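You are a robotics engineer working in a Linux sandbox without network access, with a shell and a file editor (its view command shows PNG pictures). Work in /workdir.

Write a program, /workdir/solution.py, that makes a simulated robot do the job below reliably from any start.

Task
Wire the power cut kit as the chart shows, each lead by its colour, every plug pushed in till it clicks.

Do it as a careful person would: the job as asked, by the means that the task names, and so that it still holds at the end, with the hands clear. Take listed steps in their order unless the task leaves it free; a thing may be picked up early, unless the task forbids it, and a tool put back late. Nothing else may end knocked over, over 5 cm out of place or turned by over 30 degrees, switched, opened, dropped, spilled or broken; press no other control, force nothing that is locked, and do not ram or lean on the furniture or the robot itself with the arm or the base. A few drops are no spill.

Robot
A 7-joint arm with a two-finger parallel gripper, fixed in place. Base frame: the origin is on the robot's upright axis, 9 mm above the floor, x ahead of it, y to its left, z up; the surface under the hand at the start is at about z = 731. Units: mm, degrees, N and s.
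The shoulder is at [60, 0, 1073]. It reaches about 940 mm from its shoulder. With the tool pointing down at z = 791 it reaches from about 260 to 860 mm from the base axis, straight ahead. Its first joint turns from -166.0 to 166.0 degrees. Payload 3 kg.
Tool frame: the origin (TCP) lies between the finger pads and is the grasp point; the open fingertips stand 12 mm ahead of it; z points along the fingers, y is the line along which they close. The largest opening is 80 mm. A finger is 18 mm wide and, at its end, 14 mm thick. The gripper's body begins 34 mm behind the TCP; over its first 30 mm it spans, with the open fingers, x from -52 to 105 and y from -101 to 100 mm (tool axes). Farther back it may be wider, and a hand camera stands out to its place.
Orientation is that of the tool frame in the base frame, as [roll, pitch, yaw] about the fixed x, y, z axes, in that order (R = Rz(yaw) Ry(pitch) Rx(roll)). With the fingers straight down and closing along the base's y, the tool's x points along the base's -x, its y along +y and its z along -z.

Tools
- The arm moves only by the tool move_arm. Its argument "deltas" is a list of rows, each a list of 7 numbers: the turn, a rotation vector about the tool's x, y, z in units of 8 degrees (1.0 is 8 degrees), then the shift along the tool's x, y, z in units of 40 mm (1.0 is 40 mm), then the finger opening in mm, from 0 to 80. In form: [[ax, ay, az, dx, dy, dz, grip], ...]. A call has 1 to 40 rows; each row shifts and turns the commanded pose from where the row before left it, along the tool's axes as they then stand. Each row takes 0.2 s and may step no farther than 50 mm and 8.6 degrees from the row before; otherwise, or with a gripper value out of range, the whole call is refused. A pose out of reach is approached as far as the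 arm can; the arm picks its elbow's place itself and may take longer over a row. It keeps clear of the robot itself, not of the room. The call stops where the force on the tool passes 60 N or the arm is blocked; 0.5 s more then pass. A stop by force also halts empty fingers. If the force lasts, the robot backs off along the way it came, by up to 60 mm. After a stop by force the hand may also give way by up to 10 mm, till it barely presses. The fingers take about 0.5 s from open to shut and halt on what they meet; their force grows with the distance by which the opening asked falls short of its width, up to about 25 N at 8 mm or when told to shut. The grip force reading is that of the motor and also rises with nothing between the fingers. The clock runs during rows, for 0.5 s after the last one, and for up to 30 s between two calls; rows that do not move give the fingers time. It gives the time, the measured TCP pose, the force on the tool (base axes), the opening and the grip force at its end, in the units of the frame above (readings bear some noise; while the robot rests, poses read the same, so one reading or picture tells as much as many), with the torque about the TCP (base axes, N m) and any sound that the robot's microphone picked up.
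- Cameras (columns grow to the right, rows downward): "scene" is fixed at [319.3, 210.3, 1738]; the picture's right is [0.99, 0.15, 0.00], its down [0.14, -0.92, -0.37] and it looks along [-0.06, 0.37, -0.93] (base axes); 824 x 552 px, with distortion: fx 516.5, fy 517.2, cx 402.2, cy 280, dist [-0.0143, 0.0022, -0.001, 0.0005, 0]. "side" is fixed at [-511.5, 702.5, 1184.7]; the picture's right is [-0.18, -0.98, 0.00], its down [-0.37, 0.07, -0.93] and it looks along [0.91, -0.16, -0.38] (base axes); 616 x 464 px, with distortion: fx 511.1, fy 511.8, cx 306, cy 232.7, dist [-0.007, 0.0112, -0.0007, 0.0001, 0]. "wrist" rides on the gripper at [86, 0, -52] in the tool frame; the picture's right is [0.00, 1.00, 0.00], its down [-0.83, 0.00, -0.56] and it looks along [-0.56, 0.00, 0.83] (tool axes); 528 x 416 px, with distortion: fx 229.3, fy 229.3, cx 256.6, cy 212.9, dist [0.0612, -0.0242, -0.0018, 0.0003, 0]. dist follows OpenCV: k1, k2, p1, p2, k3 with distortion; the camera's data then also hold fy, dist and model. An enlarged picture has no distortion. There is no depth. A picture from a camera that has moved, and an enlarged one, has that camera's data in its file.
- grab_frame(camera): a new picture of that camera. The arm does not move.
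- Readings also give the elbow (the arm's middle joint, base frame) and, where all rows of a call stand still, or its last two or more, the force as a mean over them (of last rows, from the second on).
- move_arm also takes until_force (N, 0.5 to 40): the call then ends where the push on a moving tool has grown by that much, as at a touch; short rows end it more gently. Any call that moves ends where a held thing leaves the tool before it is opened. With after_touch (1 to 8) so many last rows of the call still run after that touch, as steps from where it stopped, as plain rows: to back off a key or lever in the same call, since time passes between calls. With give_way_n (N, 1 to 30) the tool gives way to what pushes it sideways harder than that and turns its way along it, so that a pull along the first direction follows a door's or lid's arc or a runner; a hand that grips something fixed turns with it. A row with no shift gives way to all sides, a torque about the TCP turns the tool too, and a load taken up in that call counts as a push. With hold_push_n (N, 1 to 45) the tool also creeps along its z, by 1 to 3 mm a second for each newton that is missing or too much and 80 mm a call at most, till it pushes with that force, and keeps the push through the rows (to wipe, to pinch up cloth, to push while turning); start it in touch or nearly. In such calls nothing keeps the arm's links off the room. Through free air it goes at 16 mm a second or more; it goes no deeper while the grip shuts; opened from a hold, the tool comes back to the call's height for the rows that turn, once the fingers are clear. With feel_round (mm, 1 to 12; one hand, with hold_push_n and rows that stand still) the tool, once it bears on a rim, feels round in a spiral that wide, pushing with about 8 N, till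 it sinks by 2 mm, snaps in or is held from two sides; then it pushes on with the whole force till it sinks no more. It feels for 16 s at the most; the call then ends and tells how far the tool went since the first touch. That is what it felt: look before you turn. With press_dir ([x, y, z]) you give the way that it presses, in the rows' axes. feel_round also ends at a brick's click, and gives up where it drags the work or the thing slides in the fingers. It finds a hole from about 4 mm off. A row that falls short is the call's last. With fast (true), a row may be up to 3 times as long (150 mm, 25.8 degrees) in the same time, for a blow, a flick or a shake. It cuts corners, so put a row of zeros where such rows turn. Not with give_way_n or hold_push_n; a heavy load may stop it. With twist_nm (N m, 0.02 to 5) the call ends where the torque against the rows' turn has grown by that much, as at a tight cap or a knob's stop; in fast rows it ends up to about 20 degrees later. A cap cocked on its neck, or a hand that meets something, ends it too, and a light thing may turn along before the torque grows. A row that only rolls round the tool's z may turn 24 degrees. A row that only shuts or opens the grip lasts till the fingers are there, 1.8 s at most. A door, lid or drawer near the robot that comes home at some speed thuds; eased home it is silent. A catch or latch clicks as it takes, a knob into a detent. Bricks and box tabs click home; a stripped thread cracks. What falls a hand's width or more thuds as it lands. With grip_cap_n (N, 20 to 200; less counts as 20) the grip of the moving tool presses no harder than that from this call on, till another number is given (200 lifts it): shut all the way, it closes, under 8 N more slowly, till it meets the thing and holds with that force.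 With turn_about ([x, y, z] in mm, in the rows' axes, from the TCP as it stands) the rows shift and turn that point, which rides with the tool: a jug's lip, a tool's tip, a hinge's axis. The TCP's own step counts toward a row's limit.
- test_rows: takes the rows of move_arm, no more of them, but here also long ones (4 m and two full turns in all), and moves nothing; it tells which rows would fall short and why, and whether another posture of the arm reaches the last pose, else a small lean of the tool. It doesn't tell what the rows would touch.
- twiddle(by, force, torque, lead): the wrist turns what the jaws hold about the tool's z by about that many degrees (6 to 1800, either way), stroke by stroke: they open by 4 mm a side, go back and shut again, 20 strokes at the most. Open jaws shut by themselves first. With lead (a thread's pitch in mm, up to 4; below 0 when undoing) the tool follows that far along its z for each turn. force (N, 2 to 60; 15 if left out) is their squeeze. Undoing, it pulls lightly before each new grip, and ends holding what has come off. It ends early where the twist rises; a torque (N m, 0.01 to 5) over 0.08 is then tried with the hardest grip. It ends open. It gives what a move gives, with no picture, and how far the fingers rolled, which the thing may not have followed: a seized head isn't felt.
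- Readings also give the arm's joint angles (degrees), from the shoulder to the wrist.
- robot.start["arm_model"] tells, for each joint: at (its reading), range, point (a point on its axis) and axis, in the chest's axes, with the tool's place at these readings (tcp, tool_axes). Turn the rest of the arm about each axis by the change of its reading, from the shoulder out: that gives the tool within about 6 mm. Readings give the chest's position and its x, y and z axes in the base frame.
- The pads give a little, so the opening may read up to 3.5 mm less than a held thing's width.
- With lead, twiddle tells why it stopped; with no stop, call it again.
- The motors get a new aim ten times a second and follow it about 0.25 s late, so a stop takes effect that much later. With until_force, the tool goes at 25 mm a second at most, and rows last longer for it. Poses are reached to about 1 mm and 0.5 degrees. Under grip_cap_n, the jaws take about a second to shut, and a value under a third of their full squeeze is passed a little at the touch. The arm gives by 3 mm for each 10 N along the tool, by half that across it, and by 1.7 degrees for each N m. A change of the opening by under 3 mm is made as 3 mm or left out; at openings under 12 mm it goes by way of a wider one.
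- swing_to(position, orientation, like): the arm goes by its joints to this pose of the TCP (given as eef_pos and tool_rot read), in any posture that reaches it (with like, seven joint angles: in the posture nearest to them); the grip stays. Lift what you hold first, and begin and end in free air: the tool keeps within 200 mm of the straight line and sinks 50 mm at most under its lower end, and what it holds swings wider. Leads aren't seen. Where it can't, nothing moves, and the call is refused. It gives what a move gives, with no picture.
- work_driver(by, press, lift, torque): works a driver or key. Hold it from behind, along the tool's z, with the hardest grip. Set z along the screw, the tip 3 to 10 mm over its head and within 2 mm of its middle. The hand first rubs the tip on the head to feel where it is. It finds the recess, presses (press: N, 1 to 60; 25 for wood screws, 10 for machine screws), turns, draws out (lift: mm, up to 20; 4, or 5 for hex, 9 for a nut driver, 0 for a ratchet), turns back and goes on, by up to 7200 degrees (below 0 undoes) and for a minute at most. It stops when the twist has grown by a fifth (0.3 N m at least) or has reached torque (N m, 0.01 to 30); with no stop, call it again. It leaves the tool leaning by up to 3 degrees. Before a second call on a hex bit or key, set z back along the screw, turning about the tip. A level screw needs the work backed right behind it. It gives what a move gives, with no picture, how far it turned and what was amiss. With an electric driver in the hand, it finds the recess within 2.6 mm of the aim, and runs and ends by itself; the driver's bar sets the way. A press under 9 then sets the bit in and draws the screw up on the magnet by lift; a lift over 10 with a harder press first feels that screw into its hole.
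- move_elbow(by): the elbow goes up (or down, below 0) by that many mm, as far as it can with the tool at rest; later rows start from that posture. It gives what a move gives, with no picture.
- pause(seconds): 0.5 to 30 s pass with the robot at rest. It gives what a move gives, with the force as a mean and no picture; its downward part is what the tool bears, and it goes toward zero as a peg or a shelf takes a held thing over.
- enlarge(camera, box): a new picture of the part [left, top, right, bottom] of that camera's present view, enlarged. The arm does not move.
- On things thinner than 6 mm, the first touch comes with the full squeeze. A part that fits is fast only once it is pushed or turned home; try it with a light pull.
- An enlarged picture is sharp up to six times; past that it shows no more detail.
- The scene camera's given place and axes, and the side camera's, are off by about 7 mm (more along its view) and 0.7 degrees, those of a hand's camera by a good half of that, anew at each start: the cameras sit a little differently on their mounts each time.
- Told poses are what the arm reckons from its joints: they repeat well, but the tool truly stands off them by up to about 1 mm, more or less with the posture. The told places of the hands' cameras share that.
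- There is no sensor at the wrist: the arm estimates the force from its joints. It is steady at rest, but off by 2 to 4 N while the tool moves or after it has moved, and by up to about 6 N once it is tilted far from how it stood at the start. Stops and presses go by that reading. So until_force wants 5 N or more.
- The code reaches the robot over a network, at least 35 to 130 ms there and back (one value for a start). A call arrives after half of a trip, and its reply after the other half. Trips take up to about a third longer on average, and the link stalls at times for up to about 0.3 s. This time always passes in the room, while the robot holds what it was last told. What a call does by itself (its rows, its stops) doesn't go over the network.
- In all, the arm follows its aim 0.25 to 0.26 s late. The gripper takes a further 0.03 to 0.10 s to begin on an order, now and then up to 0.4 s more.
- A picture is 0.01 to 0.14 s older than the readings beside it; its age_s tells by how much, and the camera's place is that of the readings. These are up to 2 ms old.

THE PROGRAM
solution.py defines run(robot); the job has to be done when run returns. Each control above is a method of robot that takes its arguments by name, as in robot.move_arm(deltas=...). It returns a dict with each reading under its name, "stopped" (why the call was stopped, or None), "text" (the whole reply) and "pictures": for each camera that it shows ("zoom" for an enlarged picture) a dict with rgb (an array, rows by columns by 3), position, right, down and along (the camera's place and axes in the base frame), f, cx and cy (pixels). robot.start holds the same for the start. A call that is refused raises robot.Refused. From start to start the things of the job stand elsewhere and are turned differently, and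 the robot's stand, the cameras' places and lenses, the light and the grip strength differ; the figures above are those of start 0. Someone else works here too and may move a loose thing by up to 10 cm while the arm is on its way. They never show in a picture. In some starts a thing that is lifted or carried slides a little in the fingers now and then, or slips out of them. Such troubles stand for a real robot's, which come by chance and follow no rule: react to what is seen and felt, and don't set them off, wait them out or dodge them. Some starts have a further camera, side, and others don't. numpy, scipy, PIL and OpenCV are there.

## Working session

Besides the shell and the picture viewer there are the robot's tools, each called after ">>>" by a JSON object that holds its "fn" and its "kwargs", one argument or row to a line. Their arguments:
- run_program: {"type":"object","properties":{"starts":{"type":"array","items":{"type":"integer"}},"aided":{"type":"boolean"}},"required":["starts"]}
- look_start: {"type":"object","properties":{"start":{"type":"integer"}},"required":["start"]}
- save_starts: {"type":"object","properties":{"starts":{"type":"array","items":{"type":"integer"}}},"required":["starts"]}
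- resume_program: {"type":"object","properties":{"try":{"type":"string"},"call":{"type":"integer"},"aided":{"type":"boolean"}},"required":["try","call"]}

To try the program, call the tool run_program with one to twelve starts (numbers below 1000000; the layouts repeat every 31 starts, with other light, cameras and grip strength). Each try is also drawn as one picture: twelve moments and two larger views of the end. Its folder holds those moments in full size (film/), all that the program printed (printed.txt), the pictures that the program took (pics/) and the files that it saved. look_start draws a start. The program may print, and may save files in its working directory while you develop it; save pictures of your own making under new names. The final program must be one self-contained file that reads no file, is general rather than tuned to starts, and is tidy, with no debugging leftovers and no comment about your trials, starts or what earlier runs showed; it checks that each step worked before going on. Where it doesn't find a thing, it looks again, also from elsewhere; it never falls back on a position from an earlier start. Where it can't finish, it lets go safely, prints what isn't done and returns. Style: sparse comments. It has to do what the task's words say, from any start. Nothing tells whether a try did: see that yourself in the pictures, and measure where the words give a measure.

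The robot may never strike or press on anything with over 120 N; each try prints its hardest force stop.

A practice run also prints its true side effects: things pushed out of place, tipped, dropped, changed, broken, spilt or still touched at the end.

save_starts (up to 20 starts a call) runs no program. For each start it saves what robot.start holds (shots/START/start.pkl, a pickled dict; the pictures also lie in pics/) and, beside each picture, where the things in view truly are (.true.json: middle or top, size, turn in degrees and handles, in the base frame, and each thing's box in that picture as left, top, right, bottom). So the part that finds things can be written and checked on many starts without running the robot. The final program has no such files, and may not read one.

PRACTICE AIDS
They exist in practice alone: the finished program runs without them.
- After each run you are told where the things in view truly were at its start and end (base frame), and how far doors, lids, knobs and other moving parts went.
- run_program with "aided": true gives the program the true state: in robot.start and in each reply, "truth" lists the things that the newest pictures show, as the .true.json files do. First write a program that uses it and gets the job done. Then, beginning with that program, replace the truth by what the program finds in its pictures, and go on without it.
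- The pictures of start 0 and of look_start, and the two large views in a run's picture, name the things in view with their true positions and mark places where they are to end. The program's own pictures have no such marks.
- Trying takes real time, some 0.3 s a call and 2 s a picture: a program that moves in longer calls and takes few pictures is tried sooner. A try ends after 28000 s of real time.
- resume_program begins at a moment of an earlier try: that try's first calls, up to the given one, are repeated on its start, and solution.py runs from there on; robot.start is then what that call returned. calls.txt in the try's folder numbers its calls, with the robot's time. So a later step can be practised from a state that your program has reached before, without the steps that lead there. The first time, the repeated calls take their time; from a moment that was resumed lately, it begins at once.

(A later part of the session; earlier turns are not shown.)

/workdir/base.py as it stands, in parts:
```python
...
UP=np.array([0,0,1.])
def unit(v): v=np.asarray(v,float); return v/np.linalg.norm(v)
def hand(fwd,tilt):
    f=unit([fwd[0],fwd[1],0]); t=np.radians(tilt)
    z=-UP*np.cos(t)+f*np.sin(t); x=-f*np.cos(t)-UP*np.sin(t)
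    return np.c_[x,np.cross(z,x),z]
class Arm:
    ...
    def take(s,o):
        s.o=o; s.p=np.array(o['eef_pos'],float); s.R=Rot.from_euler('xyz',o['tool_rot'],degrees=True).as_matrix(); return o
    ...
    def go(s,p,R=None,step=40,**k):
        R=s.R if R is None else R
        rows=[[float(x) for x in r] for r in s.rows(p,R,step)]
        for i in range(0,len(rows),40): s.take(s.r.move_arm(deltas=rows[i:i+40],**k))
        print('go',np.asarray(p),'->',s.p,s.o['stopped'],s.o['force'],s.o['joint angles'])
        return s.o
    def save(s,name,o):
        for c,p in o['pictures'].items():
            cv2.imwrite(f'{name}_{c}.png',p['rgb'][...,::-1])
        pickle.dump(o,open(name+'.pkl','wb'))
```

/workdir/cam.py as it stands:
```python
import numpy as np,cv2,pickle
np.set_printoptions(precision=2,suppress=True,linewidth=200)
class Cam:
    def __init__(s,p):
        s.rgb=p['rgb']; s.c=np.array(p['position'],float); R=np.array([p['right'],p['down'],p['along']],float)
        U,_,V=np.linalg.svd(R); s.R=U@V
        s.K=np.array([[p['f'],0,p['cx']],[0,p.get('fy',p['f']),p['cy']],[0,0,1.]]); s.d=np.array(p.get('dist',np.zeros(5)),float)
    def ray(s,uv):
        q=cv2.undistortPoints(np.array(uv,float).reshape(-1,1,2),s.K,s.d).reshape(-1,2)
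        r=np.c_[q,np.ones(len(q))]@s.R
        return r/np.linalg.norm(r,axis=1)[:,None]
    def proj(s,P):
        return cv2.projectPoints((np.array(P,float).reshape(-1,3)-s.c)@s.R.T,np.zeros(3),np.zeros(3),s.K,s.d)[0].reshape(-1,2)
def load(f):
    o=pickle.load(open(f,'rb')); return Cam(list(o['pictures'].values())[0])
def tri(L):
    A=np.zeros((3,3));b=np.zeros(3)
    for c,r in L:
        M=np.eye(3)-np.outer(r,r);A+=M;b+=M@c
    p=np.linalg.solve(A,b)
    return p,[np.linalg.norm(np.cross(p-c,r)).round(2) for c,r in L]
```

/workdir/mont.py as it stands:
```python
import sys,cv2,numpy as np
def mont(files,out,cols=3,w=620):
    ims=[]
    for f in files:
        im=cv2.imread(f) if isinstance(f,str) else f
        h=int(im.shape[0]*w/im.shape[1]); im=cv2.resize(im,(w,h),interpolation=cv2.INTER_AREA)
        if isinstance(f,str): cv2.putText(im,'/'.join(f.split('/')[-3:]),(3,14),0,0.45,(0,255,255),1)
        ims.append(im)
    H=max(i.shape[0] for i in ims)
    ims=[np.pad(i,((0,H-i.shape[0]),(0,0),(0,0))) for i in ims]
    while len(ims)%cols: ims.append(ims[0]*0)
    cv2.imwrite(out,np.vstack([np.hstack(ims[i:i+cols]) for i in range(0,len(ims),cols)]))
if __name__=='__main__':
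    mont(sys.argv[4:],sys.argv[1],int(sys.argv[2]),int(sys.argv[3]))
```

>>> {"fn": "run_program", "kwargs": {
  "starts": [0],
  "aided": true
}}

```text
start 0: the program ran to its end; ended at 75 s after 59 calls; force stops 0; side effects: none; picture: runs/007_start0/film.png
truly, at the start (base frame, mm): yellow lead middle [210.0, 511.0, 733.0]; yellow plug middle [171.0, 588.0, 737.0], turned -19.0 degrees; yellow plug middle [274.0, 617.0, 737.0], turned -16.0 degrees; red lead middle [10.0, 709.0, 733.0]; red plug middle [27.0, 779.0, 737.0], turned -68.0 degrees; red plug middle [126.0, 762.0, 737.0], turned -46.0 degrees; white lead middle [377.0, 452.0, 736.0]; white plug middle [379.0, 553.0, 737.0], turned -31.0 degrees; white plug middle [468.0, 515.0, 737.0], turned -31.0 degrees; blue lead middle [362.0, 454.0, 735.0]; blue plug middle [294.0, 548.0, 737.0], turned 0.0 degrees; blue plug middle [452.0, 542.0, 737.0], turned -20.0 degrees; green lead middle [465.0, 335.0, 733.0]; green plug middle [497.0, 437.0, 737.0], turned -62.0 degrees; green plug middle [590.0, 320.0, 736.0], turned -68.0 degrees
truly, at the end (base frame, mm): yellow lead middle [210.0, 511.0, 733.0]; yellow plug middle [171.0, 588.0, 737.0], turned -19.0 degrees; yellow plug middle [274.0, 617.0, 737.0], turned -16.0 degrees; red lead middle [10.0, 709.0, 733.0]; red plug middle [27.0, 779.0, 737.0], turned -68.0 degrees; red plug middle [126.0, 762.0, 737.0], turned -46.0 degrees; white lead middle [375.0, 479.0, 735.0]; white plug middle [389.0, 597.0, 737.0], turned -29.0 degrees; white plug middle [468.0, 515.0, 737.0], turned -31.0 degrees; blue lead middle [361.0, 454.0, 735.0]; blue plug middle [294.0, 548.0, 737.0], turned 0.0 degrees; blue plug middle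 [452.0, 542.0, 737.0], turned -20.0 degrees; green lead middle [465.0, 335.0, 733.0]; green plug middle [497.0, 437.0, 737.0], turned -62.0 degrees; green plug middle [590.0, 320.0, 736.0], turned -68.0 degrees; wiring chart middle [560.0, 870.0, 990.0], turned -34.0 degrees
.1 746.3] None [1.0, -1.8, 0.6] [64.6, 45.0, -9.3, 119.9, -26.0, -14.0, 27.6]
clock: 55.6
eef_pos: [374.1, 544.0, 746.4]
tool_rot: [-179.8, 27.9, -121.0]
force: [0.9, -1.8, 0.9]
mean force: [0.88, -1.79, 0.79]
moment: [0.11, 0.15, 0.18]
opening: 12.3
grip_force: 24.4
joint angles: [64.6, 45.0, -9.3, 119.9, -26.0, -14.0, 27.6]
elbow: [193.1, 248.0, 1239.1]
joints allow a turn about the tool's z of: [210.0, -310.0]
chest position: [0.2, -0.0, 1073.0]
chest axes: [[1.0, 0.0, 0.0], [0.0, 1.0, 0.0], [0.0, 0.0, 1.0]]
go [374.17 578.71 778.5 ] -> [374.9 579.3 778.6] None [1.8, -1.4, -0.9] [64.6, 42.5, -6.9, 116.1, -24.5, -6.9, 28.6]
[{'name': 'white plug', 'centre': [380.0, 588.0, 769.0], 'size': [13.0, 12.0, 45.0], 'yaw': -32.0, 'tilt': 90, 'foot_top_z': [763.0, 775.0]}, {'name': 'white plug', 'centre': [468.0, 515.0, 737.0], 'size': [13.0, 12.0, 45.0], 'yaw': -31.0, 'tilt': 90, 'foot_top_z': [731.0, 743.0]}]
-36 [ -0.23 -36.11  47.5 ] [ 0.77 -0.45 -0.3 ] [-0.01, -0.06, 0.01] None []
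-35 [  0.18 -34.54  47.5 ] [ 0.8  -0.32  0.3 ] [-0.09, -0.04, 0.11] None []
-34 [  0.34 -33.12  47.5 ] [ 1.44 -0.38 -0.4 ] [-0.07, -0.03, 0.14] None []
-33 [  0.39 -33.21  47.4 ] [ 1.33 -0.21 -0.3 ] [-0.09, -0.03, 0.14] None []
-32 [  0.33 -31.82  47.3 ] [ 2.06 -1.17 -1.3 ] [0.06, -0.01, 0.21] None []
-31 [  0.49 -30.41  47.3 ] [ 1.99 -0.5  -0.6 ] [-0.01, 0.03, 0.25] None []
-30 [ -0.18 -30.12  47.3 ] [-1.39 -2.45 -0.1 ] [-0.07, -0.08, 0.21] None []
-29 [ -0.09 -30.07  47.3 ] [-0.4  -4.54  0.6 ] [-0.07, -0.09, 0.18] None []
-28 [ -0.09 -30.07  47.4 ] [-0.48 -8.29  1.1 ] [-0.09, -0.07, 0.2] None []
-27 [ -0.09 -30.07  47.4 ] [ -0.85 -13.05   2.2 ] [-0.11, -0.08, 0.19] None []
-26 [ -0.09 -30.07  47.4 ] [ -0.77 -13.     2.3 ] [-0.08, -0.07, 0.2] None []
-25 [ -0.09 -30.07  47.5 ] [ -0.77 -17.05   2.9 ] [-0.11, -0.06, 0.2] None []
-24 [ -0.09 -30.07  47.5 ] [ -0.72 -21.18   3.9 ] [-0.12, -0.05, 0.2] None []
-23 [ -0.15 -29.98  47.6 ] [  0.14 -23.61   4.4 ] [-0.15, -0.06, 0.17] None []
-22 [ -0.15 -29.98  47.6 ] [ -0.56 -25.84   5.3 ] [-0.15, -0.05, 0.19] None []
-21 [ -0.15 -29.98  47.6 ] [ -0.56 -29.89   6.2 ] [-0.16, -0.04, 0.19] None []
-20 [ -0.15 -29.98  47.7 ] [  0.24 -32.23   6.9 ] [-0.17, -0.06, 0.15] None []
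-19 [ -0.2 -29.9  47.7] [  0.53 -36.93   8.2 ] [-0.17, -0.04, 0.16] None []
-18 [ -0.15 -29.98  47.6 ] [ -0.17 -39.16  10.  ] [-0.15, -0.06, 0.18] None []
go [369.01 572.76 822.37] -> [376.4 581.9 822.8] None [-0.4, -2.0, -0.4] [61.6, 36.3, -3.6, 118.1, -24.7, -2.7, 26.9]
```

```bash
cd /workdir; R=runs/007_start0; grep -E "DOWN|FWD" -B1 $R/printed.txt; sed -n 5,12p $R/printed.txt; python3 mont.py v/a.jpg 4 500 $R/[ab]?_*.png
```

```text
go [163.24 685.29 731.  ] -> [164.  684.9 742.5] stopped in row 29: the force on the tool changed by as much as was asked; the commanded pose now lies on the row's line, as far along as the tool got [2.3, -1.6, -0.5] [80.4, 52.7, 1.1, 88.9, -1.4, 38.4, 25.2]
DOWN 0 [-234.15  -69.92   11.5 ] [ 2.8 -0.1 -0.5] [0.14, 0.24, 0.17]
--
go [163.24 685.29 731.  ] -> [162.6 685.6 745.4] stopped in row 26: the force on the tool changed by as much as was asked; the commanded pose now lies on the row's line, as far along as the tool got [1.0, -1.9, 0.1] [101.8, 53.0, -21.9, 106.3, -12.3, -2.6, 47.4]
DOWN 30 [-235.71  -70.09   14.4 ] [ 1.87 -1.05  0.1 ] [0.05, -0.06, 0.18]
--
go [163.24 685.29 731.  ] -> [163.9 686.  756.3] stopped in row 21: the force on the tool changed by as much as was asked; the commanded pose now lies on the row's line, as far along as the tool got [3.7, -8.3, 13.6] [115.5, 59.5, -35.9, 109.6, -6.7, -15.0, 53.5]
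DOWN 42 [-234.83  -69.05   25.3 ] [ 7.61 -4.96 13.6 ] [-1.08, 0.88, 0.72]
--
go [243.68 704.73 761.  ] -> [223.1 672.4 761.3] stopped in row 12: the force on the tool changed by as much as was asked; the commanded pose now lies on the row's line, as far along as the tool got [0.4, -2.0, -0.3] [72.6, 50.2, 4.3, 90.5, -5.6, 39.2, 22.7]
FWD 0 [-177.73  -48.33   30.3 ] [ 1.42 -1.46 -0.3 ] [0.15, 0.02, 0.02]
--
go [243.68 704.73 761.  ] -> [233.1 687.4 760.9] stopped in row 23: the force on the tool changed by as much as was asked; the commanded pose now lies on the row's line, as far along as the tool got [2.3, 0.1, 1.5] [79.8, 49.2, -4.8, 100.1, -13.7, 12.0, 33.3]
FWD 20 [-177.48  -30.3    29.9 ] [1.88 1.33 1.5 ] [-0.11, 0.19, 0.06]
--
go [243.68 704.73 761.  ] -> [238.  697.4 760.4] stopped in row 29: the force on the tool changed by as much as was asked; the commanded pose now lies on the row's line, as far along as the tool got [-0.8, -3.4, 1.3] [88.9, 52.4, -15.9, 101.4, -16.5, -0.4, 41.6]
FWD 30 [-178.79  -19.25   29.4 ] [ 1.17 -3.29  1.3 ] [0.1, -0.07, 0.13]
clock: 9.8
eef_pos: [164.0, 684.9, 742.5]
tool_rot: [180.0, 0.0, -123.0]
force: [2.3, -1.6, -0.5]
moment: [0.14, 0.24, 0.17]
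opening: 12.9
grip_force: 0.1
joint angles: [80.4, 52.7, 1.1, 88.9, -1.4, 38.4, 25.2]
```

View /workdir/v/a.jpg

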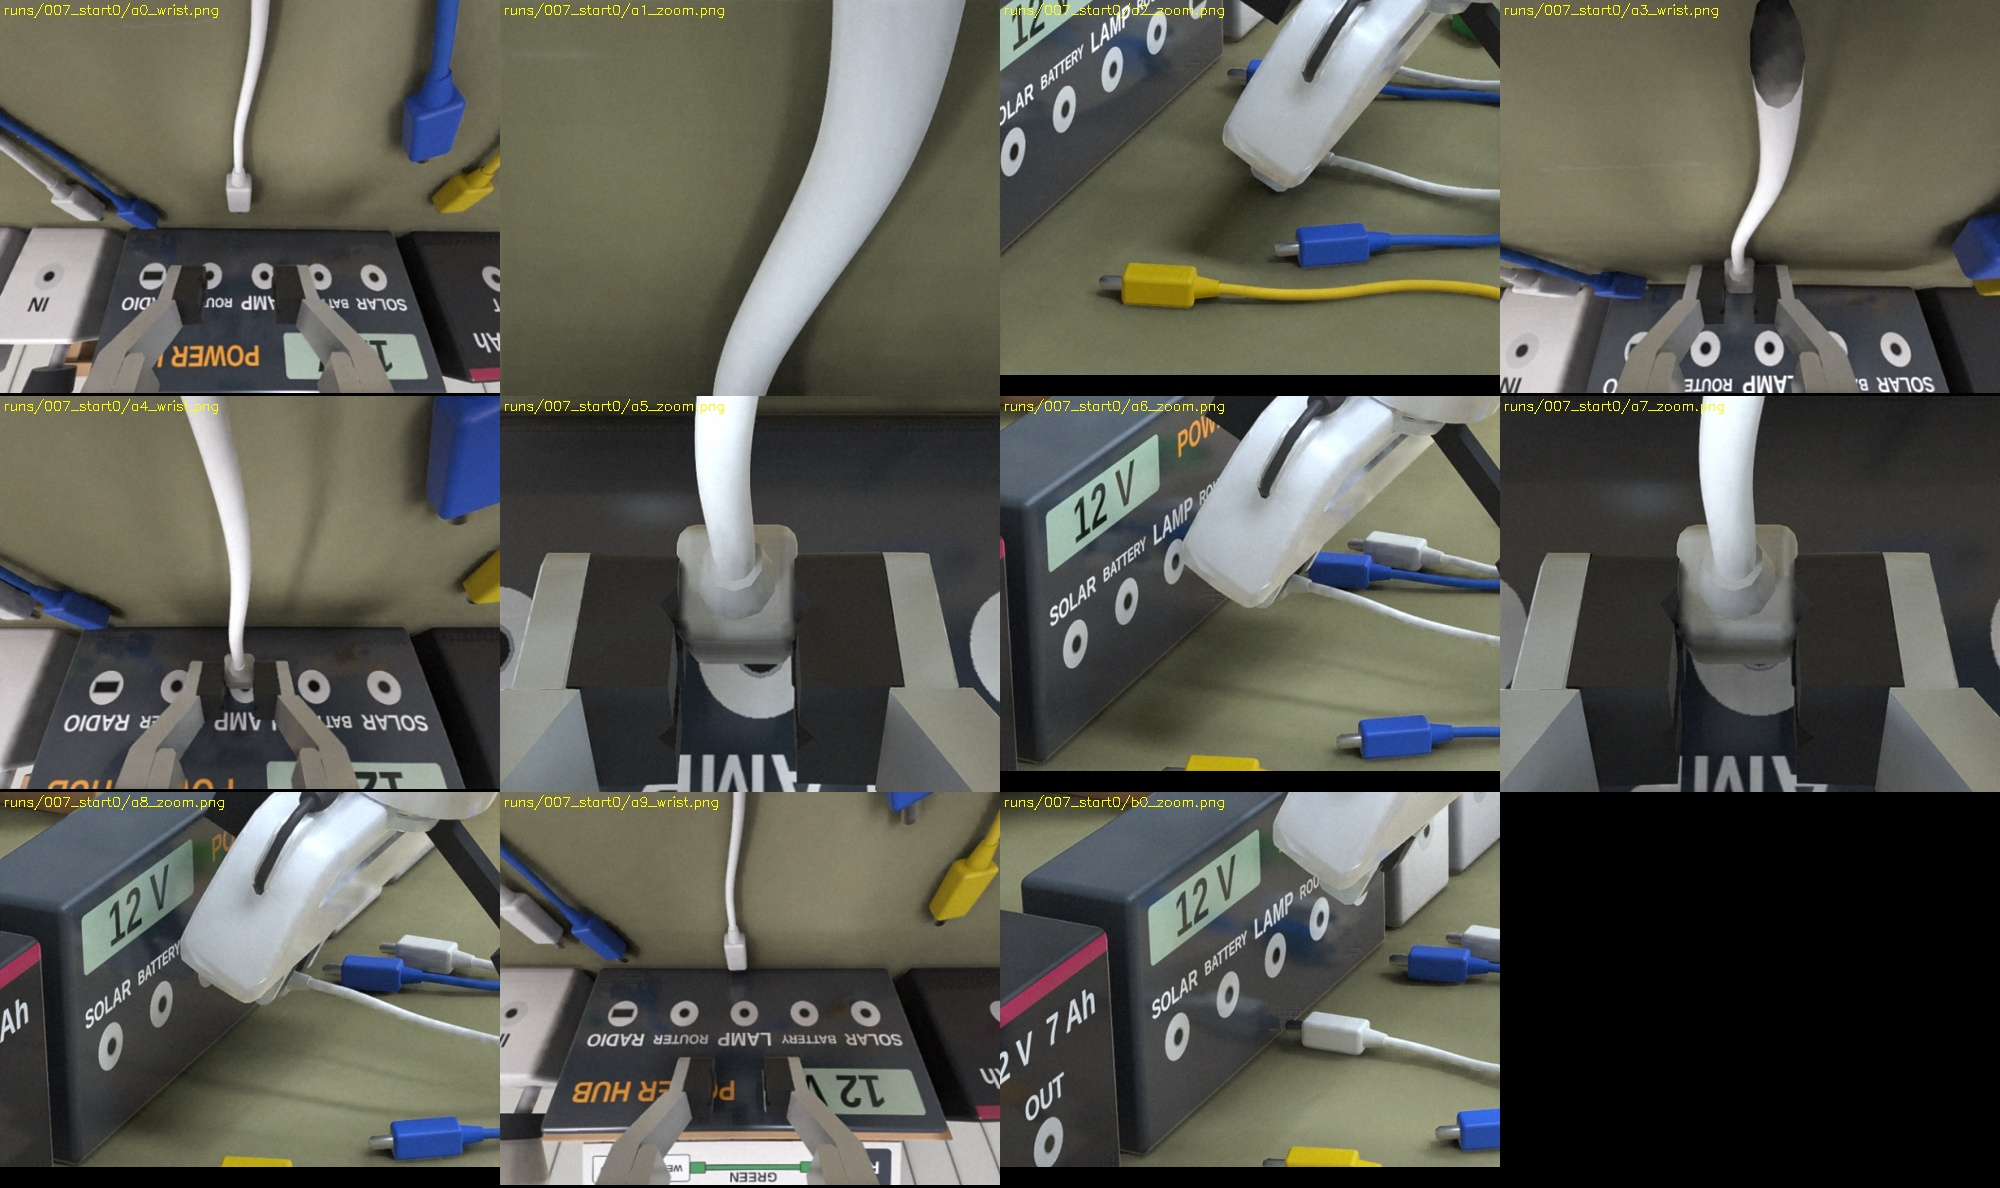

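```bash
cd /workdir; cat base.py cam.py | sed "s/        print('go'.*/        if s.o['stopped']: print('   stop',s.o['stopped'][:70])\n        s.snd()/; s/    def save(s,name,o):/    def snd(s):\n        for k in s.o['text'].split('\\\\n'):\n            if k.split(':')[0] not in ('clock','eef_pos','tool_rot','force','mean force','moment','opening','grip_force','joint angles','elbow','chest position','chest axes') and 'joints allow' not in k and 'stopped' not in k: print('   >>',k)\n    def save(s,name,o):/" > exp_head.py; cp exp_head.py solution.py; cat >> solution.py <<'E'
def run(robot):
    a=Arm(robot); t0=time.time()
    f=unit([0.543,0.84,0]); u=np.array([f[1],-f[0],0])
    hub=np.array([398.6,616.5,731.])-3.5*u+3.5*f
    W=lambda x,y,z: hub+u*x+f*y+UP*z
    L=lambda p: np.array([(p-hub)@u,(p-hub)@f,p[2]-731])
    F=lambda: np.array([a.o['force']@u,a.o['force']@f,a.o['force'][2]])
    a.go(W(-200,-120,200),hand(f,0))
    jobs=[('yellow',-84,1),('yellow',-285.7,0),('red',-178,0),('red',-42,1),('blue',42,0),('blue',224.8,1),('white',0,0),('white',157,1),('green',84,0),('green',318,1)]
    for n,(col,x,side) in enumerate(jobs):
        a.grip=80
        a.go(a.p*[1,1,0]+[0,0,900]); a.go(W(np.clip(x,-250,150),-150,300),hand(f,-10))
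        o=robot.grab_frame(camera='wrist'); a.save(f'a{n}',o)
        P=[t for t in o['truth'] if t['name']==col+' plug' and not (t['centre'][2]>765 and L(np.array(t['centre']))[1]>-20)]
        P.sort(key=lambda t:L(np.array(t['centre']))[0]); t=P[-side]; print(col,t,time.time()-t0)
        q=np.array(t['centre']); g=np.array([-np.sin(np.radians(t['yaw'])),np.cos(np.radians(t['yaw'])),0]); g*=np.sign(g@f)
        a.grip=t['size'][0]+9
        z=max(q[2]+9.5,746.5); dz=z-q[2]
        p=q-11*g; p[2]=z
        a.go(p+UP*130-30*f,hand(g,29)); a.go(p+UP*30); a.go(p,step=10,until_force=10)
        a.grip=0; a.take(robot.move_arm(deltas=[[0,0,0,0,0,0,0]])); print('open',a.o['opening']); dz=a.p[2]-q[2]
        l=L(a.p)
        a.go(W(l[0],min(l[1],-70),80),step=10); print(F())
        a.go(W(x,-70,80),hand(f,29),step=10); print(F())
        a.go(W(x,-42,40.5+dz),hand(f,29),step=10); a.go(W(x,-38,40.5+dz),hand(f,29),step=10); print(L(a.p),F())
        a.save(f'b{n}',robot.enlarge(camera='wrist',box=[190,240,322,344]))
        for y in range(16):
            a.take(robot.move_arm(deltas=[[0,0,0,*(a.R.T@f*2/40),0]])); print(y,L(a.p),F()); a.snd()
            if F()[1]<-32: break
        a.go(a.p)
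        a.grip=a.o['opening']+8; a.take(robot.move_arm(deltas=[[0,0,0,0,0,0,a.grip]])); print('rel',L(a.p),F())
        a.go(a.p-a.R[:,2]*50)
    a.grip=80;a.go(W(0,-150,300),hand(f,-10));a.save(f'c0',robot.grab_frame(camera='wrist'))
E
```

```text
(no output)
```

>>> {"fn": "run_program", "kwargs": {
  "starts": [0],
  "aided": true
}}

```text
start 0: the program ran to its end; ended at 295 s after 279 calls; force stops 1, the hardest at 161 N; side effects: none; picture: runs/008_start0/film.png
truly, at the start (base frame, mm): yellow lead middle [210.0, 511.0, 733.0]; yellow plug middle [171.0, 588.0, 737.0], turned -19.0 degrees; yellow plug middle [274.0, 617.0, 737.0], turned -16.0 degrees; red lead middle [10.0, 709.0, 733.0]; red plug middle [27.0, 779.0, 737.0], turned -68.0 degrees; red plug middle [126.0, 762.0, 737.0], turned -46.0 degrees; white lead middle [377.0, 452.0, 736.0]; white plug middle [379.0, 553.0, 737.0], turned -31.0 degrees; white plug middle [468.0, 515.0, 737.0], turned -31.0 degrees; blue lead middle [362.0, 454.0, 735.0]; blue plug middle [294.0, 548.0, 737.0], turned 0.0 degrees; blue plug middle [452.0, 542.0, 737.0], turned -20.0 degrees; green lead middle [465.0, 335.0, 733.0]; green plug middle [497.0, 437.0, 737.0], turned -62.0 degrees; green plug middle [590.0, 320.0, 736.0], turned -68.0 degrees
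truly, at the end (base frame, mm): yellow lead middle [192.0, 641.0, 756.0]; yellow plug middle [151.0, 765.0, 771.0], turned -33.0 degrees; yellow plug middle [320.0, 655.0, 771.0], turned -33.0 degrees; red lead middle [220.0, 643.0, 745.0]; red plug middle [241.0, 706.0, 771.0], turned -33.0 degrees; red plug middle [150.0, 710.0, 737.0], turned 65.0 degrees; white lead middle [407.0, 493.0, 754.0]; white plug middle [391.0, 610.0, 770.0], turned -33.0 degrees; white plug middle [522.0, 524.0, 771.0], turned -33.0 degrees; blue lead middle [391.0, 487.0, 740.0]; blue plug middle [425.0, 586.0, 770.0], turned -33.0 degrees; blue plug middle [461.0, 539.0, 737.0], turned -22.0 degrees; green lead middle [488.0, 444.0, 745.0]; green plug middle [461.0, 564.0, 771.0], turned -32.0 degrees; green plug middle [628.0, 448.0, 736.0], turned -61.0 degrees; wiring chart middle [560.0, 870.0, 990.0], turned -34.0 degrees
77 -8.33  1.3 ]
   >> stops so far: 1, the hardest at 161 N
5 [ 84.27 -29.16  48.9 ] [  3.32 -10.48   0.5 ]
   >> stops so far: 1, the hardest at 161 N
6 [ 84.44 -27.03  49.  ] [  3.45 -10.87   0.3 ]
   >> stops so far: 1, the hardest at 161 N
7 [ 84.55 -25.17  49.1 ] [  2.16 -11.82   0.3 ]
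   >> heard: snap
   >> stops so far: 1, the hardest at 161 N
8 [ 84.55 -25.17  49.1 ] [  0.89 -17.4    1.9 ]
   >> stops so far: 1, the hardest at 161 N
9 [ 84.49 -25.09  49.1 ] [  1.77 -24.1    3.7 ]
   >> stops so far: 1, the hardest at 161 N
10 [ 84.49 -25.09  49.1 ] [  1.55 -27.82   4.1 ]
   >> stops so far: 1, the hardest at 161 N
11 [ 84.49 -25.09  49.2 ] [  1.17 -36.63   6.4 ]
   >> stops so far: 1, the hardest at 161 N
   >> stops so far: 1, the hardest at 161 N
rel [ 84.49 -25.09  49.2 ] [ 0.96 -0.57  1.7 ]
   >> stops so far: 1, the hardest at 161 N
   >> stops so far: 1, the hardest at 161 N
   >> stops so far: 1, the hardest at 161 N
green {'name': 'green plug', 'centre': [581.0, 333.0, 736.0], 'size': [12.0, 11.0, 40.0], 'yaw': -101.0, 'tilt': 90, 'foot_top_z': [731.0, 742.0]} 395.87673258781433
   >> stops so far: 1, the hardest at 161 N
   >> stops so far: 1, the hardest at 161 N
   >> stops so far: 1, the hardest at 161 N
open 11.5
   >> stops so far: 1, the hardest at 161 N
[ 1.04 -1.24 -0.8 ]
   >> stops so far: 1, the hardest at 161 N
[ 2.88 -0.04  1.2 ]
   >> stops so far: 1, the hardest at 161 N
   >> stops so far: 1, the hardest at 161 N
[317.23 -37.53  51.8 ] [ 1.21 -0.41 -1.3 ]
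0 [317.79 -35.63  51.7 ] [ 1.88 -0.69 -0.3 ]
   >> stops so far: 1, the hardest at 161 N
1 [318.04 -33.44  51.7 ] [ 0.69 -0.51  1.4 ]
   >> stops so far: 1, the hardest at 161 N
2 [318.23 -31.53  51.8 ] [1.73 1.   2.  ]
   >> stops so far: 1, the hardest at 161 N
3 [318.28 -30.31  51.6 ] [ 3.91 -2.36  1.7 ]
   >> stops so far: 1, the hardest at 161 N
4 [318.19 -30.36  51.7 ] [ 3.3 -6.2  2.7]
   >> stops so far: 1, the hardest at 161 N
5 [318.28 -30.31  51.8 ] [  1.5  -15.22   4.6 ]
   >> stops so far: 1, the hardest at 161 N
6 [318.28 -30.31  51.8 ] [  0.72 -19.54   5.2 ]
   >> stops so far: 1, the hardest at 161 N
7 [318.36 -30.25  51.9 ] [ -0.8  -28.97   7.6 ]
   >> stops so far: 1, the hardest at 161 N
8 [318.31 -30.17  52.  ] [ -1.04 -34.13   8.4 ]
   >> stops so far: 1, the hardest at 161 N
   >> stops so far: 1, the hardest at 161 N
rel [318.61 -30.09  51.3 ] [ 2.81 -1.4   2.1 ]
   >> stops so far: 1, the hardest at 161 N
   >> stops so far: 1, the hardest at 161 N
```

```bash
cd /workdir; R=runs/008_start0; head -75 $R/printed.txt; python3 mont.py v/a.jpg 4 500 $R/[ac]?_*.png;  python3 mont.py v/b.jpg 5 400 $R/b?_*.png
```

```text
yellow {'name': 'yellow plug', 'centre': [274.0, 617.0, 737.0], 'size': [13.0, 12.0, 45.0], 'yaw': -16.0, 'tilt': 90, 'foot_top_z': [731.0, 743.0]} 3.8982555866241455
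open 12.3
[ 1.68 -0.94 -1.2 ]
[ 1.03  0.43 -1.9 ]
[-83.92 -38.46  50.2 ] [ 2.8 -0.1  0.2]
0 [-84.17 -35.88  50.7 ] [ 2.88 -0.4  -0.7 ]
1 [-83.81 -34.58  50.5 ] [ 3.99 -0.64 -0.3 ]
2 [-84.18 -33.27  50.3 ] [ 3.47 -4.07 -0.2 ]
3 [-83.95 -32.53  49.8 ] [ 3.11 -7.39  1.6 ]
4 [-83.64 -32.09  49.7 ] [  4.03 -11.21   2.2 ]
5 [-83.21 -30.73  49.4 ] [  5.92 -12.84   2.3 ]
6 [-83.02 -29.54  49.3 ] [  5.14 -16.8    2.5 ]
7 [-83.04 -28.96  49.4 ] [  5.26 -21.96   3.4 ]
8 [-82.96 -27.24  49.4 ] [  5.25 -19.35   3.5 ]
9 [-83.41 -25.27  49.4 ] [  4.6  -19.65   3.8 ]
   >> heard: snap
10 [-83.09 -24.47  49.4 ] [  5.03 -23.07   4.6 ]
11 [-83.09 -24.47  49.4 ] [  6.54 -30.19   6.5 ]
12 [-83.09 -24.47  49.4 ] [  5.59 -36.28   7.7 ]
rel [-83.09 -24.47  49.3 ] [1.63 1.53 0.2 ]
yellow {'name': 'yellow plug', 'centre': [163.0, 601.0, 737.0], 'size': [13.0, 12.0, 45.0], 'yaw': 6.0, 'tilt': 90, 'foot_top_z': [731.0, 743.0]} 50.062448501586914
open 12.3
[0.89 0.46 3.1 ]
[ 1.71 -0.8   1.2 ]
[-285.12  -37.78   49.9 ] [2.01 0.58 0.4 ]
0 [-285.27  -36.45   50.  ] [ 0.88 -0.62  0.6 ]
1 [-285.19  -34.37   50.1 ] [ 2.85 -0.18  0.2 ]
2 [-285.47  -32.64   49.7 ] [ 2.49 -2.2   0.7 ]
3 [-285.12  -31.7    49.6 ] [ 3.47 -5.37  1.5 ]
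4 [-284.27  -30.08   49.2 ] [ 4.11 -5.44  1.5 ]
5 [-284.42  -29.11   49.5 ] [ 5.28 -9.09 -0.3 ]
6 [-284.18  -28.     49.2 ] [  6.41 -11.93   2.7 ]
7 [-284.31  -25.23   49.5 ] [  4.06 -10.71   2.4 ]
8 [-284.4   -23.98   49.1 ] [  5.63 -13.87   0.  ]
   >> heard: snap
9 [-284.4   -23.98   49.1 ] [  7.87 -20.28   1.4 ]
10 [-284.4   -23.98   49.1 ] [  9.11 -24.95   2.  ]
11 [-284.32  -23.92   49.2 ] [ 10.76 -33.77   3.8 ]
rel [-284.32  -23.92   49.1 ] [ 2.32 -1.   -0.2 ]
red {'name': 'red plug', 'centre': [27.0, 779.0, 737.0], 'size': [13.0, 12.0, 45.0], 'yaw': -68.0, 'tilt': 90, 'foot_top_z': [731.0, 743.0]} 98.52295517921448
open 12.3
[ 1.9  -0.91 -0.6 ]
[ 1.39 -1.6   1.9 ]
[-178.04  -38.21   49.1 ] [-0.25  0.2   1.4 ]
0 [-178.2  -36.3   49.4] [1.94 1.61 1.7 ]
1 [-178.15  -34.72   49.  ] [2.21 1.55 0.5 ]
2 [-178.22  -33.33   49.  ] [ 1.7  -3.19  0.4 ]
3 [-177.34  -32.29   48.7 ] [ 2.96 -6.78  0.3 ]
4 [-177.18  -30.51   48.4 ] [ 2.37 -9.19 -0.3 ]
5 [-177.08  -29.74   48.4 ] [  3.1 -10.5  -0.8]
6 [-177.27  -28.9    48.6 ] [  3.67 -15.25   0.6 ]
7 [-176.94  -25.72   48.6 ] [  4.08 -13.32   3.2 ]
   >> heard: snap
8 [-177.07  -24.97   48.5 ] [  4.94 -15.38   2.4 ]
9 [-177.16  -25.02   48.6 ] [  5.49 -21.57   3.4 ]
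10 [-177.21  -24.94   48.6 ] [  5.85 -25.99   4.  ]
11 [-177.21  -24.94   48.6 ] [  6.97 -34.55   6.3 ]
rel [-177.26  -24.85   48.7 ] [1.95 0.31 1.3 ]
red {'name': 'red plug', 'centre': [150.0, 710.0, 737.0], 'size': [13.0, 12.0, 45.0], 'yaw': 65.0, 'tilt': 90, 'foot_top_z': [731.0, 743.0]} 151.90871000289917
   stop stopped in row 3: the force on the tool passed its limit at 161 N (the
   >> stops so far: 1, the hardest at 161 N
   stop stopped in row 2: the force on the tool changed by as much as was aske
   >> stops so far: 1, the hardest at 161 N
open 0.0
   >> stops so far: 1, the hardest at 161 N
[ 2.38 -0.73 -0.7 ]
   >> stops so far: 1, the hardest at 161 N
[ 1.3  -2.38  1.6 ]
   >> stops so far: 1, the hardest at 161 N
   >> stops so far: 1, the hardest at 161 N
[-41.62 -38.14  92.9 ] [ 1.11 -1.9  -0.3 ]
0 [-41.97 -35.75  93.5 ] [ 2.13 -2.19  0.1 ]
   >> stops so far: 1, the hardest at 161 N
1 [-41.82 -34.34  93.3 ] [ 2.12 -1.25  0.2 ]
   >> stops so far: 1, the hardest at 161 N
```

View /workdir/v/a.jpg

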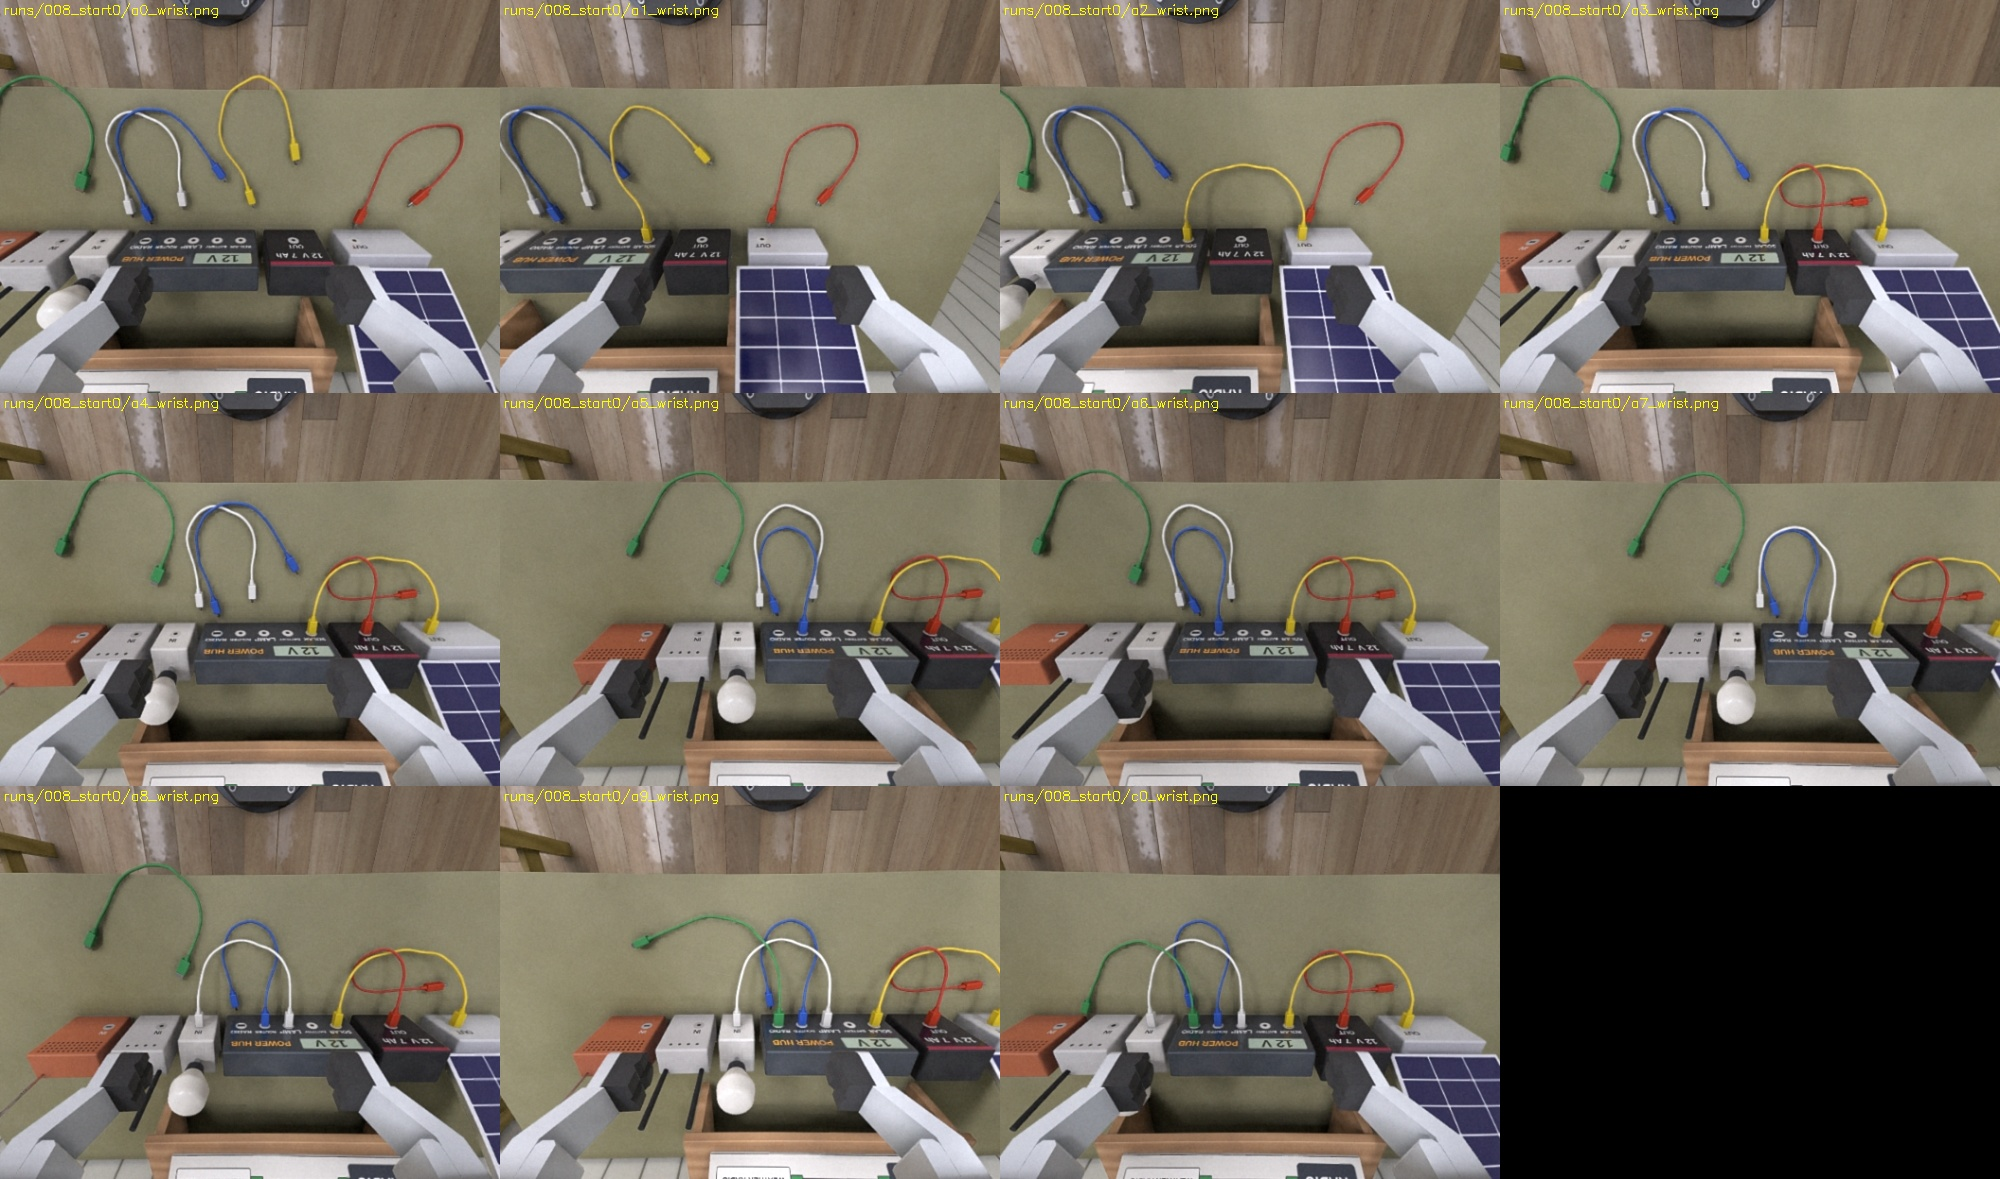

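```bash
cd /workdir; R=runs/008_start0; grep -v "stops so far" $R/printed.txt | sed -n '/^blue/,$p' | head -82 | cut -c1-130
```

```text
blue {'name': 'blue plug', 'centre': [294.0, 548.0, 737.0], 'size': [13.0, 12.0, 45.0], 'yaw': 0.0, 'tilt': 90, 'foot_top_z': [731
open 12.3
[ 0.68 -0.87  1.6 ]
[ 0.97  0.15 -1.  ]
[ 41.84 -38.49  48.9 ] [ 1.25  0.45 -0.5 ]
0 [ 42.17 -36.25  49.3 ] [ 1.42  0.56 -1.2 ]
1 [ 42.35 -33.76  49.  ] [ 1.41 -0.52 -0.3 ]
2 [ 42.34 -32.45  48.8 ] [ 1.91 -2.58 -0.7 ]
3 [ 42.86 -31.05  48.6 ] [ 1.52 -4.02 -0.4 ]
4 [ 42.57 -30.04  48.5 ] [ 1.94 -7.79  1.2 ]
5 [ 42.81 -28.58  48.3 ] [  2.77 -10.     1.3 ]
6 [ 42.72 -27.33  48.5 ] [  2.68 -12.44   2.  ]
7 [ 42.66 -25.22  48.5 ] [  3.2  -13.05   2.1 ]
   >> heard: snap
8 [ 42.58 -24.91  48.5 ] [  2.24 -19.86   3.5 ]
9 [ 42.58 -24.91  48.5 ] [  2.22 -25.36   4.4 ]
10 [ 42.58 -24.91  48.5 ] [  3.04 -31.97   5.3 ]
11 [ 42.67 -24.86  48.5 ] [  2.1  -38.06   7.6 ]
rel [ 42.65 -24.27  47.2 ] [ 3.24 -0.05  0.2 ]
blue {'name': 'blue plug', 'centre': [452.0, 542.0, 737.0], 'size': [13.0, 12.0, 45.0], 'yaw': -14.0, 'tilt': 90, 'foot_top_z': [7
   stop stopped in row 4: the force on the tool changed by as much as was aske
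open 0.0
[ 1.18 -0.9   0.4 ]
[-0.49 -1.63  2.9 ]
[224.51 -37.22  60.7 ] [ 1.4  -1.24  2.5 ]
0 [224.53 -35.78  60.5 ] [ 1.41 -0.52  1.3 ]
1 [225.37 -33.57  60.6 ] [ 1.16 -0.32  1.  ]
2 [225.08 -32.21  60.6 ] [ 2.07 -0.81 -0.3 ]
3 [224.66 -30.45  59.9 ] [ 2.11 -1.61 -1.2 ]
4 [224.08 -28.09  60.  ] [ 1.5  -1.77  0.3 ]
5 [224.59 -25.74  60.  ] [ 1.17 -1.63 -0.5 ]
6 [224.56 -23.85  60.4 ] [ 0.95 -1.29 -0.2 ]
7 [224.52 -22.69  60.4 ] [ 0.96 -0.57 -0.4 ]
8 [224.78 -19.78  60.3 ] [ 1.06  0.57 -1.  ]
9 [224.97 -18.23  60.1 ] [ 2.22  0.25 -0.3 ]
10 [224.42 -16.08  60.1 ] [ 2.56 -1.2  -1.  ]
11 [224.85 -15.09  60.  ] [ 4.18 -2.78  0.8 ]
12 [224.77 -15.14  60.  ] [  3.32 -10.12   2.3 ]
13 [224.8  -15.01  60.1 ] [  2.46 -16.15   3.7 ]
14 [224.8  -15.01  60.1 ] [  2.07 -20.33   4.4 ]
15 [224.8  -15.01  60.1 ] [  1.05 -29.44   6.9 ]
rel [224.21 -15.03  60.2 ] [ 2.84 -1.26 -0.2 ]
white {'name': 'white plug', 'centre': [379.0, 553.0, 737.0], 'size': [13.0, 12.0, 45.0], 'yaw': -31.0, 'tilt': 90, 'foot_top_z': 
open 12.3
[ 0.87  0.68 -0.2 ]
[ 1.64  0.59 -0.6 ]
[  0.48 -38.43  52.6 ] [ 1.3  -2.38 -0.3 ]
0 [  0.73 -36.25  52.3 ] [ 2.06 -1.17 -0.6 ]
1 [  0.71 -34.36  52.3 ] [ 1.68 -2.96  0.  ]
2 [  0.34 -33.05  52.1 ] [ 2.27 -5.91  1.6 ]
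3 [  0.71 -31.98  51.4 ] [ 3.32 -6.43  0.8 ]
4 [  1.03 -30.81  51.6 ] [ 3.22 -9.95  1.6 ]
5 [  1.21 -29.98  51.7 ] [  3.06 -13.39   2.4 ]
6 [  0.87 -28.9   51.7 ] [  2.41 -18.09   3.4 ]
7 [  1.11 -27.43  51.6 ] [  3.31 -18.94   2.4 ]
8 [  1.19 -25.35  51.6 ] [  1.39 -17.44   2.6 ]
   >> heard: snap
9 [  1.11 -25.05  51.6 ] [  0.58 -23.56   3.9 ]
10 [  1.06 -24.96  51.6 ] [  0.82 -28.17   4.8 ]
11 [  0.92 -24.93  51.6 ] [  2.06 -34.87   6.3 ]
rel [ -0.01 -24.23  50.7 ] [ 0.5   0.33 -0.8 ]
white {'name': 'white plug', 'centre': [468.0, 514.0, 737.0], 'size': [13.0, 12.0, 45.0], 'yaw': -30.0, 'tilt': 90, 'foot_top_z': 
open 12.3
[ 3.86 -1.91 -0.5 ]
[1.45 0.7  0.2 ]
[157.37 -38.35  51.8 ] [ 2.78 -1.54  0.4 ]
0 [157.37 -35.97  52.  ] [ 1.59 -0.99  0.7 ]
1 [157.36 -34.66  51.8 ] [ 1.06 -1.46 -0.1 ]
2 [157.08 -32.94  51.9 ] [ 1.02 -2.32  0.4 ]
3 [157.25 -30.8   51.7 ] [ 2.28 -5.55  0.9 ]
4 [157.23 -30.58  51.7 ] [ 2.4  -8.69  1.9 ]
5 [157.44 -29.61  51.7 ] [  1.63 -12.28   1.9 ]
6 [157.65 -28.29  51.9 ] [  1.59 -14.81   2.6 ]
7 [157.73 -26.21  51.9 ] [  0.63 -14.24   2.  ]
   >> heard: snap
8 [157.51 -24.57  51.8 ] [  1.73 -16.86   3.  ]
9 [157.59 -24.51  51.8 ] [  1.67 -21.19   3.3 ]
10 [157.59 -24.51  51.8 ] [  1.96 -28.26   4.7 ]
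11 [157.68 -24.46  51.8 ] [  0.23 -34.98   6.1 ]
rel [157.79 -23.91  50.7 ] [1.78 0.2  0.  ]
green {'name': 'green plug', 'centre': [497.0, 437.0, 737.0], 'size': [17.0, 12.0, 45.0], 'yaw': -62.0, 'tilt': 90, 'foot_top_z': 
open 16.2
```

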